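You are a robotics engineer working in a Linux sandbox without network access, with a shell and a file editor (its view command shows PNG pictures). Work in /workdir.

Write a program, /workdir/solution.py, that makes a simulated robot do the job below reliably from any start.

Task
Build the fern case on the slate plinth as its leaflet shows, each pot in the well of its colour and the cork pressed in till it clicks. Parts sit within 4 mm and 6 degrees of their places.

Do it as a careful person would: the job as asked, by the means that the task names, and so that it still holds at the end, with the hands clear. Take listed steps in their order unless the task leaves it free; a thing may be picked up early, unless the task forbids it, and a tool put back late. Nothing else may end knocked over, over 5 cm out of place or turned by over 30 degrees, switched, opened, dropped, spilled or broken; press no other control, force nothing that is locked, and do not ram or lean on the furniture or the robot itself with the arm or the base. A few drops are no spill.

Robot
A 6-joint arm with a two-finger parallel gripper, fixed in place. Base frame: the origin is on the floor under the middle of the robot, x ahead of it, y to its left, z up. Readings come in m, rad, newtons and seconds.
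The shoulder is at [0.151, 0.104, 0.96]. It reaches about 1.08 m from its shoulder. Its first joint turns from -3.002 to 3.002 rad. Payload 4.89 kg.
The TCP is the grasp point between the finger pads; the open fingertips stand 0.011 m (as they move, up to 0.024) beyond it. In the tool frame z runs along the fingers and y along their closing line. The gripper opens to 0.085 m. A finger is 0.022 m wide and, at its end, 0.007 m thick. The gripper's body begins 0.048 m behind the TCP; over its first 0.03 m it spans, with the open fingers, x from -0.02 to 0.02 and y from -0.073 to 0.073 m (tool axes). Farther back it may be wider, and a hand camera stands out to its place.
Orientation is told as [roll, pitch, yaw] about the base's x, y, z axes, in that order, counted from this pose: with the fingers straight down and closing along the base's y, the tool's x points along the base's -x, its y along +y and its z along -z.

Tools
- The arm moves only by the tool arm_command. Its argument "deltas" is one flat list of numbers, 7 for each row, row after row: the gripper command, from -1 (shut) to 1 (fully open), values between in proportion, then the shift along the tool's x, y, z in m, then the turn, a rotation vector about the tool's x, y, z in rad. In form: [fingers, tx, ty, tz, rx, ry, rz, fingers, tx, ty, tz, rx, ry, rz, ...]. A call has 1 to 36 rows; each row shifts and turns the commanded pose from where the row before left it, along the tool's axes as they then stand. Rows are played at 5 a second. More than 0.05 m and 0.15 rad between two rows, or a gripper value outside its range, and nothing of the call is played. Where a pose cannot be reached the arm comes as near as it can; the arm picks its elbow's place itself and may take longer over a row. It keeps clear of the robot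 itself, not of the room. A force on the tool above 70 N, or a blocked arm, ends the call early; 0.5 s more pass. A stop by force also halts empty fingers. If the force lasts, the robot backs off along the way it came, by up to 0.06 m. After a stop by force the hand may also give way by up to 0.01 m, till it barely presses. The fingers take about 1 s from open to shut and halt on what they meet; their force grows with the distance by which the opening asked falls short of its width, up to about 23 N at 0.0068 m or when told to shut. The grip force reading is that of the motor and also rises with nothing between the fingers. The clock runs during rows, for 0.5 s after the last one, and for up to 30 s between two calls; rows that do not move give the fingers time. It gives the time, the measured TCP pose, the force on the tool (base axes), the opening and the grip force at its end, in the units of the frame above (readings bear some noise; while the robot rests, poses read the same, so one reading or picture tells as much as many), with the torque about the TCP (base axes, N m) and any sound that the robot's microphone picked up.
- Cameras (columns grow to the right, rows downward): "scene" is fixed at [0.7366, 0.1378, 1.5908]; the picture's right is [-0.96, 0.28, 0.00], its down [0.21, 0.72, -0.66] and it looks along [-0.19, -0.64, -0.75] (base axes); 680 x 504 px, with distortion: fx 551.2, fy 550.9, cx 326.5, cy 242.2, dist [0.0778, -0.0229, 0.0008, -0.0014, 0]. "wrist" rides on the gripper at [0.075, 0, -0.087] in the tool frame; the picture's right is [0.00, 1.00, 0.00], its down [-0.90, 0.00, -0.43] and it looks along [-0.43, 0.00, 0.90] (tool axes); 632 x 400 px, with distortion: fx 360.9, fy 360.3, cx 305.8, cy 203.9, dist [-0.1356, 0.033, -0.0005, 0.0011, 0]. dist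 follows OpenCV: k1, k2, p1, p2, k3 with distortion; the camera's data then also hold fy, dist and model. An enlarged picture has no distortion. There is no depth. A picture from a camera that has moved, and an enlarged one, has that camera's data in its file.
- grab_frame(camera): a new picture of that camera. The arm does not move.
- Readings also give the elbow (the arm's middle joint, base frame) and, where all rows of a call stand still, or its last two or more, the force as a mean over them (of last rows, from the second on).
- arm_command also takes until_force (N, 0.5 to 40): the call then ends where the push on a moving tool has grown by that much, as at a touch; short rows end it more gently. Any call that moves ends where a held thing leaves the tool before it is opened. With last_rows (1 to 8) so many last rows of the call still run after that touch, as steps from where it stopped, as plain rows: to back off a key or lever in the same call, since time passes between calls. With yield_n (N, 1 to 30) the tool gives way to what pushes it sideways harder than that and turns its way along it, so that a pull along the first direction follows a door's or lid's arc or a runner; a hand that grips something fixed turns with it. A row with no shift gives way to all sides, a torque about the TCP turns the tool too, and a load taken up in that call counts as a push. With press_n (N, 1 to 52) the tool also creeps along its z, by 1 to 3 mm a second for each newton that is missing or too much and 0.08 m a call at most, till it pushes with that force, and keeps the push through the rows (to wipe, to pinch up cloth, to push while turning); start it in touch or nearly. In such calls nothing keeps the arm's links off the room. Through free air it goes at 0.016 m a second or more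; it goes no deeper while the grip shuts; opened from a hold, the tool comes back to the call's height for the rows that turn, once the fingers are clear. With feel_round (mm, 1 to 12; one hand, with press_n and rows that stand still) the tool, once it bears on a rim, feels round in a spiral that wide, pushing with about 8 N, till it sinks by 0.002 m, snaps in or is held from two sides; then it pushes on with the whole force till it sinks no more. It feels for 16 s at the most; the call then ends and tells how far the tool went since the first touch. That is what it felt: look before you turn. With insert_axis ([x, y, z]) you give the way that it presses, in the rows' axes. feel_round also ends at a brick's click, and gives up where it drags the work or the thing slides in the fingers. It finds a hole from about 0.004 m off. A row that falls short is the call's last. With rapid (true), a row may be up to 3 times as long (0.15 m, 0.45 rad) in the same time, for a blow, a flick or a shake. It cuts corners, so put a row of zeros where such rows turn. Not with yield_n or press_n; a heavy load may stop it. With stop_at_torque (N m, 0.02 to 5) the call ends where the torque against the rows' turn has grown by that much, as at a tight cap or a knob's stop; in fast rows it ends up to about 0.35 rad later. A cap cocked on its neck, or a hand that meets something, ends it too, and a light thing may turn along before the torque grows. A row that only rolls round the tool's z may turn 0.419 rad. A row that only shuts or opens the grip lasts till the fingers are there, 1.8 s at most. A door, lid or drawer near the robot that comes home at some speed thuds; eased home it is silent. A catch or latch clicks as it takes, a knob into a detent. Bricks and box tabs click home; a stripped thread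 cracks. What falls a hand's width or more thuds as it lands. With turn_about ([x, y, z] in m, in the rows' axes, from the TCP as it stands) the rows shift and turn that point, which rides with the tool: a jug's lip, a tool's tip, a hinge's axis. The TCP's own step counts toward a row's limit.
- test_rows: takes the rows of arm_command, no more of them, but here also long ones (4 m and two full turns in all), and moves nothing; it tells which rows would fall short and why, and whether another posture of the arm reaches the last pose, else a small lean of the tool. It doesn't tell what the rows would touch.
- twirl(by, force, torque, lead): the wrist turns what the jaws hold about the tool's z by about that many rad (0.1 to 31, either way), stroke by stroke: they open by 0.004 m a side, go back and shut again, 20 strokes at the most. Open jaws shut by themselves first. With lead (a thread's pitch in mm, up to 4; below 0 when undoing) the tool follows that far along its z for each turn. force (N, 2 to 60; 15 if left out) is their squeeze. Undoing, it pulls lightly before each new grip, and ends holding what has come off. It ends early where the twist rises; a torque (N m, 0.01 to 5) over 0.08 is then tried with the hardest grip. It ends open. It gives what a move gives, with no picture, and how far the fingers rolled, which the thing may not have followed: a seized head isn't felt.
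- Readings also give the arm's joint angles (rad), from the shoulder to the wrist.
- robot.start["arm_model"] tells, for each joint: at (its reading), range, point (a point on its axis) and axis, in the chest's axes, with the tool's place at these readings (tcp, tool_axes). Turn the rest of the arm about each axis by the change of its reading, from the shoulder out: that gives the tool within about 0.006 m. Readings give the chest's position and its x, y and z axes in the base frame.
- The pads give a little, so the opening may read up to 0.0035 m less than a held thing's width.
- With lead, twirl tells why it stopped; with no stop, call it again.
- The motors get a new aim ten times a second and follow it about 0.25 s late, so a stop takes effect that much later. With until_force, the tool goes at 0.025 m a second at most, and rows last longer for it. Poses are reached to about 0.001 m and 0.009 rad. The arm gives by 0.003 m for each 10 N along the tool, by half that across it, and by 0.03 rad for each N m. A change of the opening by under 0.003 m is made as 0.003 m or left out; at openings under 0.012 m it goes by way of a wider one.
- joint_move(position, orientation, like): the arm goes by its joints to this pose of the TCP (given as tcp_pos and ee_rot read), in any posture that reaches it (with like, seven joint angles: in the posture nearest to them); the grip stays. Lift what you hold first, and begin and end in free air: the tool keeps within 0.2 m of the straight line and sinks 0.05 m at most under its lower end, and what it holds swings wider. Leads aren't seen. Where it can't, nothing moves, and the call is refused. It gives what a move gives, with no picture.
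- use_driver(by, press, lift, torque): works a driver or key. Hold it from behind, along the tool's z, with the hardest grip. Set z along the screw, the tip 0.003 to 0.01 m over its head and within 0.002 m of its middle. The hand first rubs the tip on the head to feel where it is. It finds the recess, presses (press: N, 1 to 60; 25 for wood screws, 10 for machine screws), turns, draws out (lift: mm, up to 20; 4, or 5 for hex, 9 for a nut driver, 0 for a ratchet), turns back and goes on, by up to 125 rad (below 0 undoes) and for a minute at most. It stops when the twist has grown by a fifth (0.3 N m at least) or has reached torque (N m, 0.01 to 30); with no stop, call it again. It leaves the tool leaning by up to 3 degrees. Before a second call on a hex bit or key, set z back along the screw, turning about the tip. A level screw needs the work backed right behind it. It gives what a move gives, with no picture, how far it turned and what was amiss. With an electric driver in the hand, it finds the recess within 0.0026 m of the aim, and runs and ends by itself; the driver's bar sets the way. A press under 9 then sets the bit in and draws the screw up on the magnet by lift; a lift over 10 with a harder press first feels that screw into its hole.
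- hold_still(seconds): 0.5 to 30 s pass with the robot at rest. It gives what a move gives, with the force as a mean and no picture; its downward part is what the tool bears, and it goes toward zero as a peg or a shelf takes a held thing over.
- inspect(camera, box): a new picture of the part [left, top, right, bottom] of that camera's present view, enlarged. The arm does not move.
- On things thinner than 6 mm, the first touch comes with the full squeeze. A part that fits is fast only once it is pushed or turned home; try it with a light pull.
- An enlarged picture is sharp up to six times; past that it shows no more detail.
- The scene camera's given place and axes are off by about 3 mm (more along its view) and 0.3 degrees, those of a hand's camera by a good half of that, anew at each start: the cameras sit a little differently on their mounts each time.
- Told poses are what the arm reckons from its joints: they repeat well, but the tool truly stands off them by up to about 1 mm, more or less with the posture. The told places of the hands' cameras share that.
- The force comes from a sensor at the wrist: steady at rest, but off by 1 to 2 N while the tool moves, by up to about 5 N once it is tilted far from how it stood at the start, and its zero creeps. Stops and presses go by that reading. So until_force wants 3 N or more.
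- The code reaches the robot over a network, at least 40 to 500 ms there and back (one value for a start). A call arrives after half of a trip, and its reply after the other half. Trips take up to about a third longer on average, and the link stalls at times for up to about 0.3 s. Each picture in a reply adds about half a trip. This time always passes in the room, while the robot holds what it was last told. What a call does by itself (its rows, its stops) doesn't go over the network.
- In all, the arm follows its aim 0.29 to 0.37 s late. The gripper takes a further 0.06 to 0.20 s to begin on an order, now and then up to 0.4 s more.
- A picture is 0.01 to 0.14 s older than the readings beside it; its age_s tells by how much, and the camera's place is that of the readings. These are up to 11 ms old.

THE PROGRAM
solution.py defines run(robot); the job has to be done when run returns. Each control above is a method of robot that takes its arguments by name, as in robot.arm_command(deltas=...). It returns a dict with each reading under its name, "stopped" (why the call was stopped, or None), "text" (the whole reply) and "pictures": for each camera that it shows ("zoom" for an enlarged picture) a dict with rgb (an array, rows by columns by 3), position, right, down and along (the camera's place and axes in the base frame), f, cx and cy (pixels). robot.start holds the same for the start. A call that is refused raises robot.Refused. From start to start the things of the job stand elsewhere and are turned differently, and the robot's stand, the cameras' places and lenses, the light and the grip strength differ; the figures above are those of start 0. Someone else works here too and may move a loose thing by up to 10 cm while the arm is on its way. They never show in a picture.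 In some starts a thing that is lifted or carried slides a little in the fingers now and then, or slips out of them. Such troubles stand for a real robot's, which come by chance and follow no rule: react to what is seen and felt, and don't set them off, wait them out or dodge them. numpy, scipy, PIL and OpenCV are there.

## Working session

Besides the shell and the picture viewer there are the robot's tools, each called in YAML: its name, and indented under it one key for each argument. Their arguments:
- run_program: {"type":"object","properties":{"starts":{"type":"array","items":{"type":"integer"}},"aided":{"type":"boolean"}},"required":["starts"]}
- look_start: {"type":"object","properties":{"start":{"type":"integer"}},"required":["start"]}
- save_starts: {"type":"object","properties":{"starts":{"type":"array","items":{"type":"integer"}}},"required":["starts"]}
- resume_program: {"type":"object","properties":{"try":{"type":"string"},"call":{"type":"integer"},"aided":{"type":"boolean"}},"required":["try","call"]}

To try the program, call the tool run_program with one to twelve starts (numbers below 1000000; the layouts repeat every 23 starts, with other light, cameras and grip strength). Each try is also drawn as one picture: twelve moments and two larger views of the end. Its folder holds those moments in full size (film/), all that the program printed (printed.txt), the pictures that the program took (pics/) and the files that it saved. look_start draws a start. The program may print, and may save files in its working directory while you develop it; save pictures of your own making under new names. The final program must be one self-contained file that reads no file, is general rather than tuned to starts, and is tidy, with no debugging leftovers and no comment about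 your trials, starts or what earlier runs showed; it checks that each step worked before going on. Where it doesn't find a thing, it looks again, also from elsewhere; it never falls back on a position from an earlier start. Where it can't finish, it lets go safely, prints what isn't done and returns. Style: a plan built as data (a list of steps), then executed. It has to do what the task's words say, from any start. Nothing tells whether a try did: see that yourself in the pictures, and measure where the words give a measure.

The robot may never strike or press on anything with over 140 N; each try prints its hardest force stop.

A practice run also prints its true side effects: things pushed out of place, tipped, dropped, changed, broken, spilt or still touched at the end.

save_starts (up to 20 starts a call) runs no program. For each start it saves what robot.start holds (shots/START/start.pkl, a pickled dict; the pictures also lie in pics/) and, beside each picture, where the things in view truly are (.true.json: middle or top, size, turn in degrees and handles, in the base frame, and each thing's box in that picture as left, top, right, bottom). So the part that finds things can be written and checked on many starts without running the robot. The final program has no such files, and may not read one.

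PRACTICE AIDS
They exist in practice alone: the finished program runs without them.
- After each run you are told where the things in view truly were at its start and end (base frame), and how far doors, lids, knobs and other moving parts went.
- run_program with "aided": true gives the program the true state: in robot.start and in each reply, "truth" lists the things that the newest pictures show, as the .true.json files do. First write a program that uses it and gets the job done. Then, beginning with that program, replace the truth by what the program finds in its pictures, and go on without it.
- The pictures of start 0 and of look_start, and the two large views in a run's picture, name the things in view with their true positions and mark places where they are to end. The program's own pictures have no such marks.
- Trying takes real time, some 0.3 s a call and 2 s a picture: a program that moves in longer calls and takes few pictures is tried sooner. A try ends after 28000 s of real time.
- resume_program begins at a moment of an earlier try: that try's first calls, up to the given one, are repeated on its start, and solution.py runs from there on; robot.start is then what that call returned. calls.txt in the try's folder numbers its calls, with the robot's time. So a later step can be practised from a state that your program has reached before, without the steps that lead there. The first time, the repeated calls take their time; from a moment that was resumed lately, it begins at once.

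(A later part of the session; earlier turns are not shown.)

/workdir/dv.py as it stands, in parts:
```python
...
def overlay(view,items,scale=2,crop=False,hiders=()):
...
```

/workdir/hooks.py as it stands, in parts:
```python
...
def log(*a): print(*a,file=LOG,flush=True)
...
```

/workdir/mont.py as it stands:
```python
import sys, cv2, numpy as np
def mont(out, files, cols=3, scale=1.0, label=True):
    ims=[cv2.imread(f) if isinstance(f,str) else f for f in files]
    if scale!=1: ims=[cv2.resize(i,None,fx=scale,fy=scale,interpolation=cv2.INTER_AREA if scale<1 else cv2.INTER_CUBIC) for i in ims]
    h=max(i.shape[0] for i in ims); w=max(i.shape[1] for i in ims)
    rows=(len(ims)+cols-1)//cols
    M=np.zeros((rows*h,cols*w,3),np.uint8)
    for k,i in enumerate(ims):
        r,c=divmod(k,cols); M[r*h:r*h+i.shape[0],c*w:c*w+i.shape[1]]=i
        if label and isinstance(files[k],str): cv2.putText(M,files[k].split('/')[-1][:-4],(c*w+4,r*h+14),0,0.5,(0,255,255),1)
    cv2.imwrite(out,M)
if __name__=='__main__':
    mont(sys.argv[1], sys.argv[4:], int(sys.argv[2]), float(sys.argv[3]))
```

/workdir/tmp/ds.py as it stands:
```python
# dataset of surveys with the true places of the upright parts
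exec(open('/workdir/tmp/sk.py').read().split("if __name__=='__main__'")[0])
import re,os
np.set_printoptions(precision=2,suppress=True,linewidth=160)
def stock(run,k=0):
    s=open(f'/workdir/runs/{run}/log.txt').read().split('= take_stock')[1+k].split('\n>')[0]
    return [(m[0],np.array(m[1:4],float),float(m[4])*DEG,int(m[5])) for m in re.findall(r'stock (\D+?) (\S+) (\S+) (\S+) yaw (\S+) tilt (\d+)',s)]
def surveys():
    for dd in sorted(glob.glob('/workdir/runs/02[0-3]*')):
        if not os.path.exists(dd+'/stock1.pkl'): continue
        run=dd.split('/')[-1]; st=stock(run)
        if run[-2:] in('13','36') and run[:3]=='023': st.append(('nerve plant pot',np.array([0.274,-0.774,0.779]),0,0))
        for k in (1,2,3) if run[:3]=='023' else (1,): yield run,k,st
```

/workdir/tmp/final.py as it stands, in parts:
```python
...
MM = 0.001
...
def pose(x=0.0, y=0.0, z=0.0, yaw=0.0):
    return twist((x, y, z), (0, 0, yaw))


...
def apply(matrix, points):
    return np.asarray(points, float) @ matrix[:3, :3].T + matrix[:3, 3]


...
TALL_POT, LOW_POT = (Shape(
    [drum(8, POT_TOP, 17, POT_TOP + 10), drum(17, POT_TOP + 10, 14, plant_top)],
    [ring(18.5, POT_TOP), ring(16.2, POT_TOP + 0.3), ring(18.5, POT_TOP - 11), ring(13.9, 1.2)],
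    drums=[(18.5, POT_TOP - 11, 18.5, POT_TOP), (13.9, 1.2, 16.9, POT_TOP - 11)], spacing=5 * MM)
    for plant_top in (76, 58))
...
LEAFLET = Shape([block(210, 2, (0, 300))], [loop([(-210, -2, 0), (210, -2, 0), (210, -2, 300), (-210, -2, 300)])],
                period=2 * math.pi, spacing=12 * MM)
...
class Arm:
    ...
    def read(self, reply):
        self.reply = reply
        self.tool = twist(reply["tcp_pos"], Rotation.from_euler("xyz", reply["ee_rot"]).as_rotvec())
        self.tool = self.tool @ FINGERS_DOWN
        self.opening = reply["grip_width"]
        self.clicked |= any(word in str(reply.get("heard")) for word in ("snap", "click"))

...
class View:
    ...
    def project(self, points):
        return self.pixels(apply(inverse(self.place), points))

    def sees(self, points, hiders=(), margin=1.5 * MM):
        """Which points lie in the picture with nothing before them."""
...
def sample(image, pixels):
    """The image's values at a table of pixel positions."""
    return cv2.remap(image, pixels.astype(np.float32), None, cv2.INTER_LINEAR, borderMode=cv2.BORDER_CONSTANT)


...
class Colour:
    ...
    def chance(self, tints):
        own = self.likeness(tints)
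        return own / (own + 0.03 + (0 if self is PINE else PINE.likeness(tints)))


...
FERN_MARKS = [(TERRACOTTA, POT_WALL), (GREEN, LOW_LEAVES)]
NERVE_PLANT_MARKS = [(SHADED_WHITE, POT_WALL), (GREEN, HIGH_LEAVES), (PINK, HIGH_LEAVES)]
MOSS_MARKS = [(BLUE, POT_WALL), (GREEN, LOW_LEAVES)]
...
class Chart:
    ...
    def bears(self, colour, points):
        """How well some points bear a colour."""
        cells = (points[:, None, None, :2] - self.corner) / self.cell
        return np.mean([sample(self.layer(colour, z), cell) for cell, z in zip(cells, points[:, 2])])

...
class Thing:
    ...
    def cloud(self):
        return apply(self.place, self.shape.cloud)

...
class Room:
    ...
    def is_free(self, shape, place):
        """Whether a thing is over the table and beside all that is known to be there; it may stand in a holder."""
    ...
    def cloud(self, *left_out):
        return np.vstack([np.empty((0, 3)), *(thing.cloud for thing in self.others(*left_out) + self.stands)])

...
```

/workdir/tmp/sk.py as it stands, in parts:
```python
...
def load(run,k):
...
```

run_program:
  starts: [43]

```text
start 43: the program ran to its end; ended at 303 s after 133 calls; force stops 0; side effects: none; picture: runs/026_start43/film.png
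truly, at the start (base frame, m): slate plinth middle [0.656, -0.452, 0.755], turned -24.0 degrees; fern pot middle [0.709, -0.62, 0.778], turned -167.0 degrees; nerve plant pot middle [0.305, -0.633, 0.778], turned -110.0 degrees; moss pot middle [0.387, -0.766, 0.769], turned 18.0 degrees; corner post middle [0.814, -0.183, 0.819], turned -47.0 degrees; corner post middle [0.778, -0.217, 0.819], turned -137.0 degrees; corner post middle [0.741, -0.251, 0.819], turned -137.0 degrees; corner post middle [0.705, -0.285, 0.819], turned 133.0 degrees; clear pane middle [0.912, -0.295, 0.803], turned -27.0 degrees; clear pane middle [0.892, -0.334, 0.803], turned -27.0 degrees; clear pane middle [0.872, -0.373, 0.803], turned -27.0 degrees; clear pane middle [0.852, -0.413, 0.803], turned -27.0 degrees; oak frame middle [0.482, -0.575, 0.748], turned -135.0 degrees; glazed roof middle [0.606, -0.694, 0.78], turned -140.0 degrees; vent cork middle [0.457, -0.778, 0.753], turned -101.0 degrees
truly, at the end (base frame, m): slate plinth middle [0.656, -0.452, 0.755], turned -24.0 degrees; fern pot middle [0.709, -0.62, 0.778], turned -167.0 degrees; nerve plant pot middle [0.305, -0.633, 0.778], turned -110.0 degrees; moss pot middle [0.387, -0.766, 0.769], turned 18.0 degrees; corner post middle [0.814, -0.183, 0.819], turned -47.0 degrees; corner post middle [0.778, -0.217, 0.819], turned -137.0 degrees; corner post middle [0.741, -0.251, 0.819], turned -137.0 degrees; corner post middle [0.705, -0.285, 0.819], turned 133.0 degrees; clear pane middle [0.912, -0.295, 0.803], turned -27.0 degrees; clear pane middle [0.892, -0.334, 0.803], turned -27.0 degrees; clear pane middle [0.872, -0.373, 0.803], turned -27.0 degrees; clear pane middle [0.852, -0.413, 0.803], turned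 -27.0 degrees; oak frame middle [0.482, -0.575, 0.748], turned -135.0 degrees; glazed roof middle [0.606, -0.694, 0.78], turned -140.0 degrees; vent cork middle [0.457, -0.778, 0.753], turned -101.0 degrees
fern pot: it isn't found
fern pot: it isn't found
fern pot: it isn't found
fern pot: it isn't found
fern pot: it isn't found
fern pot: it isn't found
Stopped, for it isn't found. Not done: fern pot, nerve plant pot, moss pot, front left post, front right post, back right post, back left post, back pane, left pane, front pane, right pane, oak frame, roof, cork.
```

```bash
cd /workdir && grep -v "^ c[0-9]" runs/026_start43/log.txt | grep -v "fit[0-9]* sightings" | head -120 | cut -c1-200
```

```text
> survey
   cand001 PLINTH col 0.77 sup 0.78 n 1316 at 0.6528 -0.4526 0.7567 yaw 65.6
   cand002 PLINTH col 0.30 sup 0.30 n 856 at 0.8600 -0.7583 0.7537 yaw 52.8
   cand003 PLINTH col 0.28 sup 0.28 n 1248 at 0.7120 -0.4789 0.7570 yaw 66.1
   cand004 PLINTH col 0.27 sup 0.19 n 317 at 1.2644 -0.2631 0.7554 yaw 75.4
   cand005 PLINTH col 0.25 sup 0.30 n 769 at 0.9311 -0.6515 0.7523 yaw 48.4
   cand006 PLINTH col 0.24 sup 0.31 n 864 at 0.8474 -0.7816 0.7483 yaw 51.5
   cand007 PLINTH col 0.24 sup 0.25 n 756 at 0.9395 -0.6391 0.7598 yaw 64.4
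   cand008 PLINTH col 0.24 sup 0.17 n 323 at 1.2741 -0.2021 0.7552 yaw -2.8
   cand009 LEAFLET col 0.43 sup 0.72 n 163 at 0.8342 -0.5744 0.8718 yaw 53.0
   cand010 LEAFLET col 0.39 sup 0.16 n 302 at 0.4113 -0.9379 0.8718 yaw 134.7
   cand011 LEAFLET col 0.37 sup 0.16 n 301 at 0.4810 -1.0094 0.8718 yaw 134.0
   cand012 LEAFLET col 0.37 sup 0.33 n 180 at 0.9560 -0.5588 0.8718 yaw 32.6
   cand013 LEAFLET col 0.37 sup 0.20 n 433 at 0.9875 -0.5536 0.8718 yaw -158.6
   cand014 LEAFLET col 0.37 sup 0.15 n 358 at 1.0666 -0.5885 0.8718 yaw 155.5
   cand015 LEAFLET col 0.37 sup 0.19 n 186 at 0.9639 -0.5216 0.8718 yaw 31.2
   cand016 LEAFLET col 0.36 sup 0.22 n 406 at 1.0607 -0.5791 0.8718 yaw 142.8
> calibrate
   fit017 calibrate_wrist PLINTH x1 v[18] (4.45 -1.33 0.03 | 0.00 0.00 -0.00) sup 0.95 n 172
   fit018 calibrate_wrist PLINTH x1 v[18, 21, 24, 26, 29] (-2.51 1.45 -1.85 | 0.00 0.00 0.01) sup 0.75 n 860
   fit019 calibrate_wrist PLINTH x1 v[18] (2.48 -1.54 1.94 | -0.12 0.06 -0.01) sup 0.95 n 172
   fit020 calibrate_wrist PLINTH x1 v[21] (0.37 -0.41 2.44 | 0.00 0.10 0.01) sup 0.95 n 172
   fit021 calibrate_wrist PLINTH x1 v[24] (-1.11 0.41 1.06 | 0.06 0.17 0.03) sup 0.95 n 172
   fit022 calibrate_wrist PLINTH x1 v[26] (-0.54 -0.10 2.01 | 0.04 0.09 0.02) sup 0.94 n 172
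   fit023 calibrate_wrist PLINTH x1 v[29] (1.70 2.61 2.55 | 0.04 0.01 -0.00) sup 0.95 n 172
   fit024 calibrate_scene PLINTH x1 v[30] (0.34 -0.25 0.00 | 0.00 0.00 0.17) sup 0.95 n 171
   fit025 calibrate_scene PLINTH x1 v[30] (1.72 2.48 4.08 | 0.09 -0.07 -0.00) sup 0.95 n 171
  = calibrate plinth (656.17 -453.55 739.80 | 0.00 0.00 -24.66) mount (2.01 -0.26 2.84 | -0.15 -0.16 0.19) walls [(-135, 0.41)]
> carry_out fern pot
> take_stock
> survey
   fit026 still_there PLINTH x1 v[34, 35, 37, 39, 41, 42, 44, 46] (-0.83 -0.23 0.00 | 0.00 0.00 0.00) sup 0.82 n 1319
   cand027 FRAME col 0.61 sup 0.74 n 1656 at 0.4805 -0.5760 0.7478 yaw 44.6
   cand028 FRAME col 0.41 sup 0.48 n 1631 at 0.6038 -0.6964 0.7478 yaw 40.0
   cand029 FRAME col 0.29 sup 0.35 n 1722 at 0.5102 -0.6060 0.7478 yaw 44.9
   cand030 FRAME col 0.25 sup 0.38 n 1698 at 0.5650 -0.6611 0.7478 yaw 44.7
   cand031 FRAME col 0.21 sup 0.34 n 1402 at 0.4494 -0.5448 0.7478 yaw 45.0
   cand032 FRAME col 0.20 sup 0.25 n 2029 at 0.7432 -0.3244 0.7478 yaw 55.1
   cand033 FRAME col 0.20 sup 0.23 n 2015 at 0.7510 -0.3335 0.7478 yaw 62.9
   cand034 FRAME col 0.20 sup 0.29 n 2096 at 0.7784 -0.2775 0.7478 yaw 57.1
   cand035 ROOF col 0.53 sup 0.72 n 1261 at 0.6033 -0.6954 0.7798 yaw 39.8
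   cand036 ROOF col 0.17 sup 0.24 n 1670 at 0.7403 -0.2607 0.7798 yaw 43.3
   cand037 ROOF col 0.16 sup 0.22 n 1567 at 0.7763 -0.2216 0.7798 yaw 43.3
   cand038 ROOF col 0.16 sup 0.19 n 1514 at 0.8128 -0.1929 0.7798 yaw 31.0
   cand039 ROOF col 0.16 sup 0.28 n 1489 at 0.9488 -0.3312 0.7798 yaw 55.6
   cand040 ROOF col 0.16 sup 0.19 n 1302 at 0.6586 -0.5890 0.7798 yaw 79.6
   cand041 ROOF col 0.15 sup 0.19 n 1143 at 0.6720 -0.7955 0.7798 yaw 28.2
   cand042 ROOF col 0.14 sup 0.28 n 1531 at 0.9283 -0.3721 0.7798 yaw 48.1
   cand047 POST col 0.65 sup 0.59 n 769 at 0.8152 -0.1851 0.8181 yaw 44.1
   cand052 POST col 0.59 sup 0.57 n 793 at 0.7415 -0.2533 0.8181 yaw -137.4
   cand057 POST col 0.59 sup 0.56 n 895 at 0.7041 -0.2876 0.8181 yaw 132.7
   cand062 POST col 0.59 sup 0.56 n 753 at 0.7790 -0.2192 0.8181 yaw 131.7
   cand067 POST col 0.40 sup 0.24 n 483 at 0.4662 -0.4778 0.8181 yaw -143.0
   cand072 POST col 0.35 sup 0.20 n 425 at 0.4329 -0.5084 0.8181 yaw -130.9
   cand077 POST col 0.22 sup 0.31 n 588 at 0.9668 -0.3124 0.8181 yaw -108.4
   cand082 POST col 0.22 sup 0.30 n 788 at 0.9247 -0.3654 0.8181 yaw -10.9
   cand087 POST col 0.21 sup 0.22 n 768 at 0.6191 -0.5875 0.8181 yaw -100.9
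   cand092 POST col 0.21 sup 0.35 n 799 at 0.8491 -0.3088 0.8181 yaw -118.9
   cand097 POST col 0.21 sup 0.34 n 941 at 0.8361 -0.3447 0.8181 yaw -114.2
   cand102 POST col 0.20 sup 0.18 n 793 at 0.5562 -0.5302 0.8181 yaw -138.7
   cand107 POST col 0.16 sup 0.20 n 764 at 0.5322 -0.4769 0.8181 yaw -144.3
   cand112 POST col 0.15 sup 0.11 n 573 at 0.5012 -0.4299 0.8181 yaw -136.6
   cand113 PANE col 0.60 sup 0.66 n 1396 at 0.8927 -0.3374 0.8028 yaw 152.3
   cand114 PANE col 0.59 sup 0.70 n 1135 at 0.9128 -0.2992 0.8028 yaw 152.7
   cand115 PANE col 0.54 sup 0.68 n 1526 at 0.8517 -0.4158 0.8028 yaw 152.7
   cand116 PANE col 0.52 sup 0.66 n 1525 at 0.8721 -0.3768 0.8028 yaw 152.8
   cand117 PANE col 0.32 sup 0.36 n 716 at 0.8436 -0.2281 0.8028 yaw 116.4
   cand118 PANE col 0.31 sup 0.30 n 1047 at 0.8620 -0.2238 0.8028 yaw 91.6
   cand119 PANE col 0.31 sup 0.49 n 1415 at 0.8440 -0.3047 0.8028 yaw 69.3
   cand120 PANE col 0.30 sup 0.40 n 1543 at 0.8241 -0.3530 0.8028 yaw 65.9
   cand121 PANE col 0.29 sup 0.37 n 1336 at 0.8253 -0.3015 0.8028 yaw 89.5
   cand122 PANE col 0.29 sup 0.24 n 1560 at 0.7991 -0.3323 0.8028 yaw 19.9
   cand123 PANE col 0.29 sup 0.36 n 645 at 0.8240 -0.2467 0.8028 yaw 146.0
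   cand124 PANE col 0.28 sup 0.36 n 1558 at 0.8365 -0.3512 0.8028 yaw 53.1
   cand125 PANE col 0.28 sup 0.32 n 1129 at 0.8451 -0.2620 0.8028 yaw 88.2
   cand126 PANE col 0.28 sup 0.25 n 1604 at 0.7754 -0.3547 0.8028 yaw 1.0
   cand127 LOW_POT col 0.24 sup 0.73 n 322 at 0.3841 -0.7664 0.7694 yaw 0.0
   cand128 LOW_POT col 0.07 sup 0.31 n 312 at 1.0934 -0.7549 0.7694 yaw 0.0
   cand129 LOW_POT col 0.06 sup 0.33 n 303 at 1.1148 -0.7267 0.7694 yaw 0.0
   cand130 LOW_POT col 0.03 sup 0.47 n 208 at 0.9705 -0.5458 0.7694 yaw 0.0
   cand131 TALL_POT col 0.16 sup 0.77 n 408 at 0.3022 -0.6326 0.7784 yaw 0.0
   cand132 TALL_POT col 0.07 sup 0.19 n 92 at 1.3354 -0.2171 0.7784 yaw 0.0
   cand133 TALL_POT col 0.05 sup 0.23 n 104 at 1.2932 -0.3253 0.7784 yaw 0.0
   cand134 TALL_POT col 0.05 sup 0.15 n 45 at 1.3294 -0.2970 0.7784 yaw 0.0
   cand135 TALL_POT col 0.05 sup 0.16 n 44 at 1.3256 -0.3218 0.7784 yaw 0.0
   cand136 CORK col 0.82 sup 0.54 n 525 at 0.4543 -0.7786 0.7526 yaw 0.0
   cand137 CORK col 0.31 sup 0.38 n 202 at 0.8522 -0.8601 0.7526 yaw 0.0
   cand138 CORK col 0.29 sup 0.00 n 0 at 0.7219 -0.2471 0.7526 yaw 0.0
   cand139 CORK col 0.25 sup 0.18 n 295 at 0.6382 -1.1663 0.7526 yaw 0.0
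   cand140 CORK col 0.23 sup 0.00 n 0 at 0.8299 -0.3371 0.7526 yaw 0.0
   cand141 CORK col 0.23 sup 0.23 n 200 at 0.8624 -0.7313 0.7526 yaw 0.0
   cand142 CORK col 0.22 sup 0.00 n 0 at 0.8509 -0.2951 0.7526 yaw 0.0
   cand143 CORK col 0.22 sup 0.43 n 305 at 0.9941 -0.7417 0.7526 yaw 0.0
  = take_stock 
      stock oak frame 0.4805 -0.5760 0.7478 yaw 44.6 tilt 0
      stock roof 0.6033 -0.6954 0.7798 yaw 39.8 tilt 0
      stock corner post 0.8152 -0.1851 0.8181 yaw 44.1 tilt 0
      stock corner post 0.7415 -0.2533 0.8181 yaw -137.4 tilt 0
      stock corner post 0.7790 -0.2192 0.8181 yaw 131.7 tilt 0
      stock corner post 0.7041 -0.2876 0.8181 yaw 132.7 tilt 0
      stock pane 0.9128 -0.2992 0.8028 yaw 152.7 tilt 0
      stock pane 0.8927 -0.3374 0.8028 yaw 152.3 tilt 0
      stock pane 0.8517 -0.4158 0.8028 yaw 152.7 tilt 0
      stock pane 0.8721 -0.3768 0.8028 yaw 152.8 tilt 0
      stock moss pot 0.3841 -0.7664 0.7694 yaw 0.0 tilt 0
      stock nerve plant pot 0.3022 -0.6326 0.7784 yaw 0.0 tilt 0
      stock cork 0.4543 -0.7786 0.7526 yaw 0.0 tilt 0
> choose fern pot
  SETBACK in choose it isn't found
  SETBACK in carry_out it isn't found
> recover
> carry_out fern pot
> take_stock
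> survey
   fit144 still_there PLINTH x1 v[51, 52, 54, 56, 58, 59, 61, 63] (-1.83 -0.38 0.00 | 0.00 0.00 0.05) sup 0.81 n 1280
   fit145 still_there FRAME x1 v[51, 52, 54, 56, 58, 59, 61, 63] (-0.74 -0.15 0.00 | 0.00 0.00 0.06) sup 0.74 n 1894
   fit146 still_there ROOF x1 v[51, 52, 54, 56, 58, 59, 61, 63] (-0.42 -0.39 0.00 | 0.00 0.00 -0.21) sup 0.70 n 1268
   fit147 still_there POST x1 v[51, 52, 54, 56, 58, 59, 61, 63] (-0.04 -0.87 0.00 | 0.00 0.00 -0.04) sup 0.61 n 902
   fit148 still_there POST x1 v[51, 52, 54, 56, 58, 59, 61, 63] (-0.86 -0.38 0.00 | 0.00 0.00 -0.10) sup 0.60 n 1052
   fit149 still_there POST x1 v[51, 52, 54, 56, 58, 59, 61, 63] (-0.59 -0.54 0.00 | 0.00 0.00 -0.23) sup 0.60 n 1138
```

```bash
cd /workdir && cat dv.py | head -30; cat > tmp/r1.py <<'E'
exec(open('/workdir/tmp/ds.py').read())
room,chart,d=load('026',1)
P=pose(0.7065,-0.6212,room.table)
for name,marks,P in (('fern',FERN_MARKS,P),('moss',MOSS_MARKS,pose(0.3841,-0.7664,room.table)),('nerve',NERVE_PLANT_MARKS,pose(0.3022,-0.6326,room.table))):
    print(name,[round(float(chart.bears(c,apply(P,p*MM))),3) for c,p in marks],'around',chart.bears(marks[0][0],apply(P,TALL_POT.halo)))
    for c,p in marks:
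        for v,t in zip(chart.views,chart.tints):
            pts=apply(P,p*MM); s=v.sees(pts)
            if s.any():
                tt=sample(t,v.project(pts[s])[None])[0]; print('   ',c.mean,np.median(tt,axis=0),tt.std(axis=0),c.chance(tt).mean().round(2))
for v in chart.views:
    red, green, blue = np.moveaxis(np.log(cv2.GaussianBlur(v.image, (0, 0), 0.7) + 8), 2, 0)
    tints = np.dstack([green, red - green, blue - green])
    wood = np.all((tints > (4.4, 0.05, -0.65)) & (tints < (6, 0.35, -0.2)), axis=2)
    print(np.median(tints[wood],axis=0),np.median(v.image[wood],axis=0),(v.image[wood][:,0]>250).mean())
E
python tmp/r1.py
```

```text
# dev helpers on top of the parts
import glob, json, pickle, time, sys
for _f in sorted(glob.glob('/workdir/parts/[a-z]_*.py')): exec(compile(open(_f).read(),_f,'exec'))
from mont import mont
def loadpic(path):
    p=json.load(open(path+'.json')); p['rgb']=cv2.imread(path+'.png')[:,:,::-1].copy(); return p
def told(p): return frame_of(p['position'],[p['right'],p['down'],p['along']])
NOM=frame_of([0.075,0,-0.087],[[0,1,0],[-0.9028,0,-0.43],[-0.43,0,0.9028]])
def overlay(view,items,scale=2,crop=False,hiders=()):
    im=cv2.resize(view.image[:,:,::-1].astype(np.uint8),None,fx=scale,fy=scale,interpolation=cv2.INTER_CUBIC); allp=[]
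    for k,(shape,place) in enumerate(items):
        t=Trace(view,shape,place,hiders)
        if not len(t.points): continue
        px=(t.pixels(inverse(view.place)@place)+.5)*scale-.5; allp.append(px)
        for u in px: cv2.circle(im,(int(round(u[0]*8)),int(round(u[1]*8))),8,[(0,255,0),(255,0,255),(255,255,0)][k%3],-1,cv2.LINE_AA,3)
    if crop and allp:
        px=np.vstack(allp); lo=np.maximum(px.min(0)-25,0).astype(int); hi=(px.max(0)+25).astype(int); im=im[lo[1]:hi[1],lo[0]:hi[0]]
    return im
def show(T): return '(%.1f %.1f %.1f | yaw %.2f tilt %.2f)'%(*(T[:3,3]*1000),math.degrees(yaw_of(T)),math.degrees(tilt_of(T)))
fern [0.469, 0.614] around 0.08033923
    [-0.65  0.34 -0.05] [-0.76  0.25 -0.06] [0.28 0.18 0.1 ] 0.55
    [-0.65  0.34 -0.05] [-0.69  0.2  -0.05] [0.26 0.18 0.12] 0.5
    [-0.65  0.34 -0.05] [-0.73  0.22 -0.05] [0.24 0.18 0.11] 0.54
    [-0.65  0.34 -0.05] [-0.66  0.18 -0.05] [0.28 0.18 0.12] 0.45
    [-0.65  0.34 -0.05] [-0.59  0.16 -0.03] [0.24 0.24 0.16] 0.34
    [-0.65  0.34 -0.05] [-0.65  0.2  -0.05] [0.25 0.19 0.13] 0.5
    [-0.65  0.34 -0.05] [-0.66  0.18 -0.03] [0.23 0.25 0.17] 0.44
    [-0.65  0.34 -0.05] [-0.72  0.23 -0.04] [0.27 0.14 0.1 ] 0.58
    [-0.85 -0.4  -0.3 ] [-1.09 -0.22 -0.03] [0.4  0.15 0.21] 0.59
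    [-0.85 -0.4  -0.3 ] [-1.09 -0.24 -0.05] [0.28 0.15 0.24] 0.7
    [-0.85 -0.4  -0.3 ] [-0.99 -0.26 -0.1 ] [0.24 0.11 0.25] 0.76
    [-0.85 -0.4  -0.3 ] [-0.93 -0.26 -0.05] [0.25 0.14 0.25] 0.74
    [-0.85 -0.4  -0.3 ] [-0.99 -0.26  0.06] [0.23 0.11 0.33] 0.82
    [-0.85 -0.4  -0.3 ] [-1.05 -0.24 -0.04] [0.29 0.15 0.24] 0.69
    [-0.85 -0.4  -0.3 ] [-0.97 -0.33 -0.32] [0.29 0.13 0.31] 0.81
    [-0.85 -0.4  -0.3 ] [-1.38 -0.14  0.14] [0.29 0.09 0.1 ] 0.33
moss [0.301, 0.835] around 0.047795754
    [-0.65 -0.38  0.62] [-0.77 -0.13  0.39] [0.14 0.1  0.14] 0.51
    [-0.65 -0.38  0.62] [-0.62 -0.17  0.45] [0.2  0.12 0.22] 0.51
    [-0.65 -0.38  0.62] [-0.56 -0.21  0.17] [0.18 0.12 0.34] 0.21
    [-0.65 -0.38  0.62] [-0.77 -0.14  0.32] [0.19 0.12 0.32] 0.35
    [-0.85 -0.4  -0.3 ] [-0.69 -0.35 -0.47] [0.07 0.05 0.08] 0.95
    [-0.85 -0.4  -0.3 ] [-0.96 -0.33 -0.42] [0.14 0.09 0.1 ] 0.89
nerve [0.545, 0.277, 0.447] around 0.08485968
    [-0.1  -0.1   0.17] [-0.08 -0.11  0.17] [0.34 0.11 0.07] 0.69
    [-0.1  -0.1   0.17] [-0.06 -0.09  0.16] [0.33 0.15 0.08] 0.52
    [-0.1  -0.1   0.17] [ 0.05 -0.09  0.18] [0.33 0.17 0.09] 0.54
    [-0.1  -0.1   0.17] [-0.19 -0.1   0.16] [0.38 0.08 0.07] 0.73
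    [-0.85 -0.4  -0.3 ] [-0.53 -0.4   0.01] [0. 0. 0.] 0.94
    [-0.85 -0.4  -0.3 ] [-0.39  0.04  0.21] [0.27 0.26 0.13] 0.31
    [-0.85 -0.4  -0.3 ] [-0.39 -0.03  0.19] [0.3  0.25 0.12] 0.29
    [-0.85 -0.4  -0.3 ] [-0.6   0.03  0.19] [0.21 0.14 0.07] 0.22
    [-0.55  0.15  0.28] [-0.53 -0.4   0.01] [0. 0. 0.] 0.0
    [-0.55  0.15  0.28] [-0.39  0.04  0.21] [0.27 0.26 0.13] 0.5
    [-0.55  0.15  0.28] [-0.39 -0.03  0.19] [0.3  0.25 0.12] 0.46
    [-0.55  0.15  0.28] [-0.6   0.03  0.19] [0.21 0.14 0.07] 0.53
[ 5.27  0.17 -0.25] [224. 186. 143.] 0.08571494237023247
[ 5.11  0.19 -0.25] [194. 158. 121.] 0.01982761637061314
[ 5.17  0.17 -0.25] [202. 169. 129.] 0.04055770170063496
[ 5.1   0.17 -0.26] [186. 156. 118.] 0.0
[ 5.14  0.17 -0.26] [194. 163. 123.] 0.012592116700049128
[ 5.11  0.19 -0.26] [192. 157. 120.] 0.025756123071559313
[ 5.23  0.17 -0.25] [214. 180. 138.] 0.1927014260382363
[ 5.34  0.16 -0.24] [239. 201. 156.] 0.35426865962949106
```

```bash
cd /workdir && cat > tmp/r2.py <<'E'
exec(open('/workdir/tmp/ds.py').read())
room,chart,d=load('026',1)
L=[t for t in room.things if t.shape is LEAFLET][0]
print(L.place, L.middle)
P=pose(0.7065,-0.6212,room.table)
print(room.is_free(TALL_POT,P), cv2.pointPolygonTest(cv2.convexHull(L.cloud[:, :2].astype(np.float32)),(0.7065,-0.6212),True))
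ims=[]
for v in chart.views[:6]:
    im=cv2.resize(overlay(v,[(LEAFLET,L.place)],1),(632,400)); ims.append(im)
mont('tmp/f.png',ims,2)
E
python tmp/r2.py; grep -h "LEAFLET" runs/02[0-3]*/log.txt | awk '$7>0.4' | head -50
```

```text
[[ 0.6  -0.69 -0.4   0.89]
 [ 0.8   0.52  0.3  -0.62]
 [ 0.   -0.5   0.87  0.74]
 [ 0.    0.    0.    1.  ]] [ 0.83 -0.57  0.87]
False -0.00045383731211340366
   fit006 sightings LEAFLET x1 v[4, 5, 7, 9, 11, 12, 14, 16] (12.83 1.65 0.00 | 0.00 0.00 0.37) sup 0.86 n 505
   cand006 LEAFLET col 0.45 sup 0.86 n 505 at 0.7137 -0.7093 0.8667 yaw -135.2
   fit007 sightings LEAFLET x1 v[4, 5, 7, 9, 11, 12, 14, 16] (-15.31 -6.10 0.00 | 0.00 0.00 -5.80) sup 0.17 n 398
   cand007 LEAFLET col 0.40 sup 0.17 n 398 at 0.2369 -0.8461 0.8667 yaw 129.7
   fit008 sightings LEAFLET x1 v[4, 5, 7, 9, 11, 12, 14, 16] (-19.46 22.02 0.00 | 0.00 0.00 -15.08) sup 0.21 n 364
   cand008 LEAFLET col 0.39 sup 0.21 n 364 at 0.3649 -0.9872 0.8667 yaw 137.4
   fit009 sightings LEAFLET x1 v[4, 5, 7, 9, 11, 12, 14, 16] (0.50 6.26 -0.00 | 0.00 0.00 -4.98) sup 0.21 n 370
   cand009 LEAFLET col 0.36 sup 0.21 n 370 at 0.7519 -0.6777 0.8667 yaw -38.9
   fit010 sightings LEAFLET x1 v[4, 5, 7, 9, 11, 12, 14, 16] (5.84 -6.62 0.00 | 0.00 0.00 -1.25) sup 0.15 n 362
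   cand010 LEAFLET col 0.35 sup 0.15 n 362 at 0.1097 -0.7328 0.8667 yaw 134.3
   fit006 sightings LEAFLET x1 v[4, 5, 7, 9, 11, 12, 14, 16] (12.92 1.75 0.00 | 0.00 0.00 -1.76) sup 0.92 n 427
   cand006 LEAFLET col 0.50 sup 0.92 n 427 at 0.8240 -0.6832 0.8720 yaw -137.3
   fit007 sightings LEAFLET x1 v[4, 5, 7, 9, 11, 12, 14, 16] (10.20 1.22 0.00 | 0.00 0.00 -1.62) sup 0.63 n 381
   cand007 LEAFLET col 0.40 sup 0.63 n 381 at 0.8778 -0.6337 0.8720 yaw -137.1
   fit008 sightings LEAFLET x1 v[4, 5, 7, 9, 11, 12, 14, 16] (-6.67 20.69 0.00 | 0.00 0.00 -1.41) sup 0.17 n 406
   cand008 LEAFLET col 0.40 sup 0.17 n 406 at 0.2561 -0.8690 0.8720 yaw 134.1
   fit009 sightings LEAFLET x1 v[4, 5, 7, 9, 11, 12, 14, 16] (-11.96 -7.61 0.00 | 0.00 0.00 -1.11) sup 0.19 n 387
   cand009 LEAFLET col 0.39 sup 0.19 n 387 at 0.3036 -0.9174 0.8720 yaw 134.4
   fit010 sightings LEAFLET x1 v[4, 5, 7, 9, 11, 12, 14, 16] (6.68 19.63 0.00 | 0.00 0.00 -0.15) sup 0.23 n 354
   cand010 LEAFLET col 0.39 sup 0.23 n 354 at 0.3980 -1.0138 0.8720 yaw 135.4
   fit006 sightings LEAFLET x1 v[4, 5, 7, 9, 11, 12, 14, 16] (8.59 -3.98 0.00 | 0.00 0.00 -0.78) sup 0.82 n 462
   cand006 LEAFLET col 0.45 sup 0.82 n 462 at 0.8478 -0.6206 0.8674 yaw -136.3
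   fit007 sightings LEAFLET x1 v[4, 5, 7, 9, 11, 12, 14, 16] (1.22 8.09 0.00 | 0.00 0.00 4.63) sup 0.10 n 188
   cand007 LEAFLET col 0.43 sup 0.10 n 188 at 1.2767 -0.0719 0.8674 yaw -92.8
   fit008 sightings LEAFLET x1 v[4, 5, 7, 9, 11, 12, 14, 16] (-12.72 24.47 -0.00 | 0.00 0.00 -0.37) sup 0.27 n 153
   cand008 LEAFLET col 0.41 sup 0.27 n 153 at 1.3150 -0.0526 0.8674 yaw -110.5
   fit009 sightings LEAFLET x1 v[4, 5, 7, 9, 11, 12, 14, 16] (-9.82 -16.02 0.00 | 0.00 0.00 1.90) sup 0.30 n 214
   cand009 LEAFLET col 0.39 sup 0.30 n 214 at 1.2872 -0.1432 0.8674 yaw 120.5
   fit010 sightings LEAFLET x1 v[4, 5, 7, 9, 11, 12, 14, 16] (2.05 -13.47 0.00 | 0.00 0.00 3.88) sup 0.19 n 446
   cand010 LEAFLET col 0.39 sup 0.19 n 446 at 0.9175 -0.5876 0.8674 yaw -174.0
   fit006 sightings LEAFLET x1 v[4, 5, 7, 9, 11, 12, 14, 16] (6.67 -1.54 0.00 | 0.00 0.00 1.39) sup 0.91 n 543
   cand006 LEAFLET col 0.43 sup 0.91 n 543 at 0.7798 -0.5379 0.8734 yaw -125.7
   fit007 sightings LEAFLET x1 v[4, 5, 7, 9, 11, 12, 14, 16] (4.34 9.25 0.00 | 0.00 0.00 -0.28) sup 0.20 n 437
   cand007 LEAFLET col 0.40 sup 0.20 n 437 at 0.3306 -0.8066 0.8734 yaw 135.3
   fit008 sightings LEAFLET x1 v[4, 5, 7, 9, 11, 12, 14, 16] (14.65 0.16 0.00 | 0.00 0.00 0.09) sup 0.21 n 394
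   cand008 LEAFLET col 0.40 sup 0.21 n 394 at 0.3889 -0.8636 0.8734 yaw 135.6
   fit009 sightings LEAFLET x1 v[4, 5, 7, 9, 11, 12, 14, 16] (9.34 19.03 0.00 | 0.00 0.00 1.24) sup 0.45 n 525
   cand009 LEAFLET col 0.31 sup 0.45 n 525 at 0.6983 -0.6511 0.8734 yaw -125.8
   fit010 sightings LEAFLET x1 v[4, 5, 7, 9, 11, 12, 14, 16] (15.95 -3.60 0.00 | 0.00 0.00 8.67) sup 0.26 n 278
   cand010 LEAFLET col 0.30 sup 0.26 n 278 at 0.8312 -0.5006 0.8734 yaw 8.7
   fit006 sightings LEAFLET x1 v[4, 5, 7, 9, 11, 12, 14, 16] (10.23 -0.56 0.00 | 0.00 0.00 1.57) sup 0.80 n 467
   cand006 LEAFLET col 0.53 sup 0.80 n 467 at 0.8306 -0.6602 0.8699 yaw -129.7
   fit007 sightings LEAFLET x1 v[4, 5, 7, 9, 11, 12, 14, 16] (3.88 -10.02 0.00 | 0.00 0.00 3.14) sup 0.15 n 294
   cand007 LEAFLET col 0.43 sup 0.15 n 294 at 0.8617 -0.8110 0.8699 yaw -170.5
   fit008 sightings LEAFLET x1 v[4, 5, 7, 9, 11, 12, 14, 16] (20.29 -0.90 0.00 | 0.00 0.00 3.67) sup 0.13 n 357
   cand008 LEAFLET col 0.40 sup 0.13 n 357 at 0.7875 -0.8181 0.8699 yaw 177.3
   fit009 sightings LEAFLET x1 v[4, 5, 7, 9, 11, 12, 14, 16] (-4.94 -7.89 0.00 | 0.00 0.00 -0.45) sup 0.10 n 190
   cand009 LEAFLET col 0.40 sup 0.10 n 190 at 0.0823 -0.7189 0.8699 yaw 169.0
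   fit010 sightings LEAFLET x1 v[4, 5, 7, 9, 11, 12, 14, 16] (-4.20 17.64 0.00 | 0.00 0.00 4.72) sup 0.19 n 384
   cand010 LEAFLET col 0.36 sup 0.19 n 384 at 0.9218 -0.6144 0.8699 yaw -75.8
```

View /workdir/tmp/f.png

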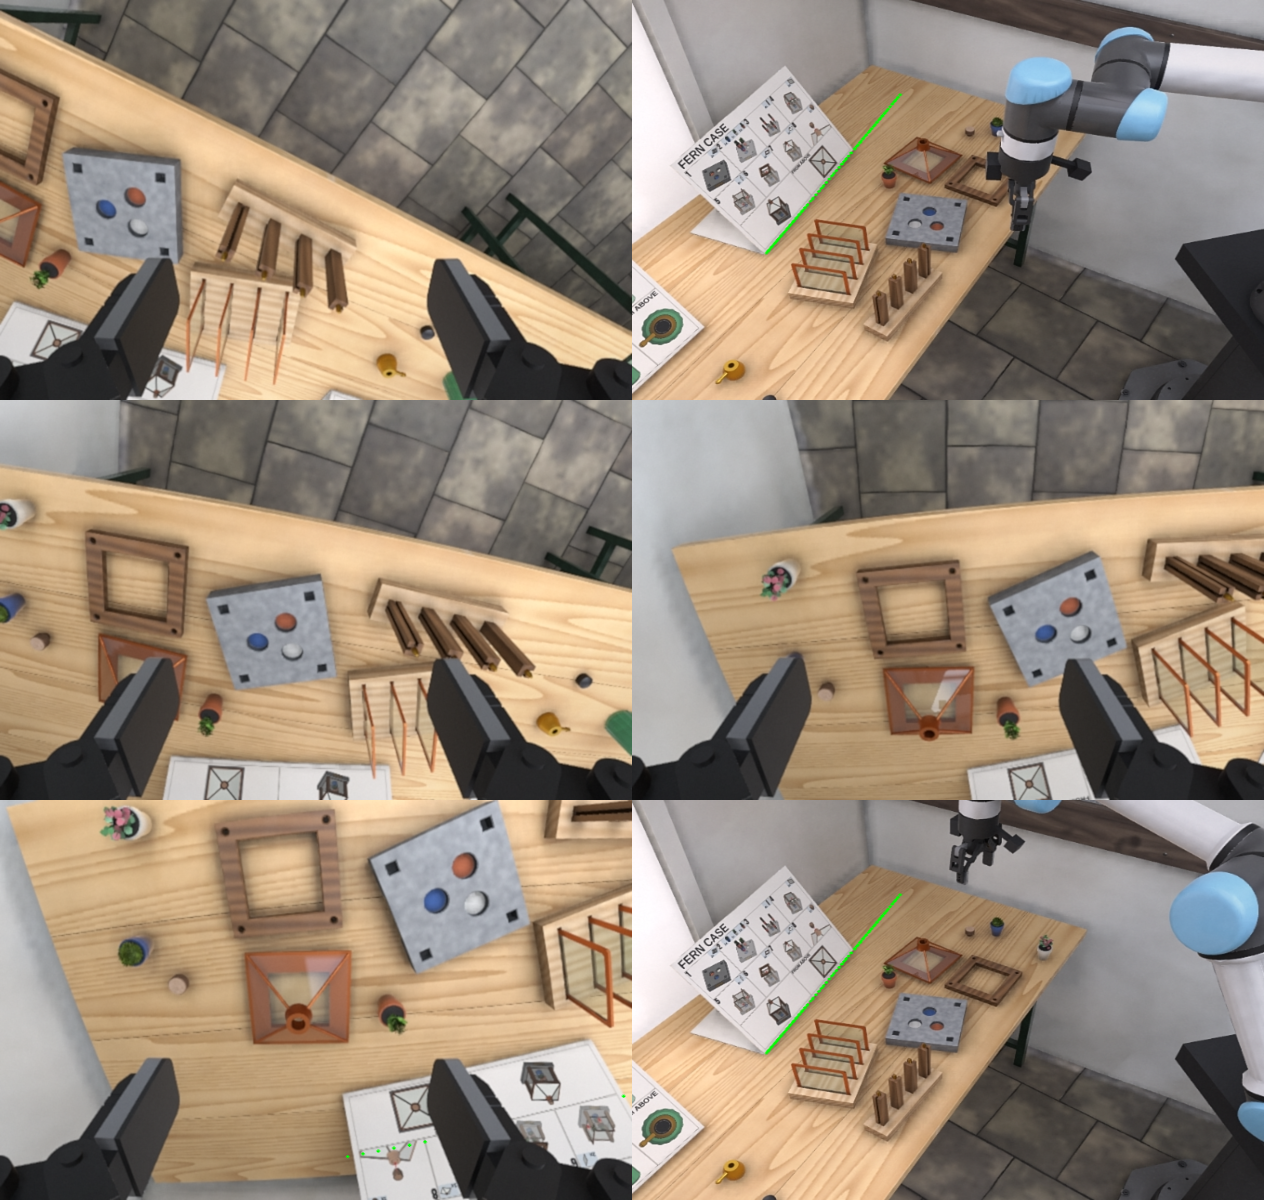

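```bash
cd /workdir && ls runs | sed 's/_.*//' | uniq -c | tr '\n' ';'; nproc; free -g; ls shots | head -30 | tr '\n' ' '; for r in 012 014 016 018 019; do d=$(ls -d runs/${r}_* | head -1); ls $d/pics | grep png | head -14 | tr '\n' ' '; echo; done; cat runs/026_start43/pics/005_wrist.json | head -c 900
```

```text
      1 002;      1 003;      1 004;      1 005;      1 006;     12 007;      1 008;      1 009;      1 010;      4 011;      8 012;     12 013;     12 014;      8 015;      8 016;      6 017;      6 018;      5 019;      6 020;      8 021;      6 022;      8 023;      7 024;      8 025;      1 026;2
               total        used        free      shared  buff/cache   available
Mem:               3           0           3           0           0           3
Swap:              0           0           0
0 1 10 11 2 3 4 5 6 7 8 9 000_scene.png 000_wrist.png 002_zoom.png 005_zoom.png 007_zoom.png 009_zoom.png 012_zoom.png 013_zoom.png 017_zoom.png 025_zoom.png 026_zoom.png 028_zoom.png 029_zoom.png 034_zoom.png 
000_scene.png 000_wrist.png 005_wrist.png 006_scene.png 008_wrist.png 010_wrist.png 013_wrist.png 014_scene.png 016_wrist.png 018_wrist.png 021_zoom.png 023_zoom.png 026_zoom.png 028_zoom.png 
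000_scene.png 000_wrist.png 005_wrist.png 006_scene.png 008_wrist.png 010_wrist.png 013_wrist.png 014_scene.png 016_wrist.png 018_wrist.png 021_zoom.png 023_zoom.png 026_zoom.png 028_zoom.png 
000_scene.png 000_wrist.png 004_wrist.png 006_scene.png 008_wrist.png 011_wrist.png 013_wrist.png 014_scene.png 016_wrist.png 019_wrist.png 022_zoom.png 025_zoom.png 027_zoom.png 030_zoom.png 
000_scene.png 000_wrist.png 004_wrist.png 006_scene.png 008_wrist.png 011_wrist.png 013_wrist.png 014_scene.png 016_wrist.png 019_wrist.png 022_zoom.png 025_zoom.png 027_zoom.png 030_zoom.png 
{"position": [0.4617, -0.1405, 1.2471], "right": [0.3237, 0.9461, 0.0029], "down": [0.8544, -0.2937, 0.4286], "along": [0.4064, -0.1363, -0.9035], "f": 360.9, "cx": 305.8, "cy": 203.9, "fy": 360.3, "dist": [-0.1356, 0.033, -0.0005, 0.0011, 0], "model": "radial", "age_s": 0.037}
```

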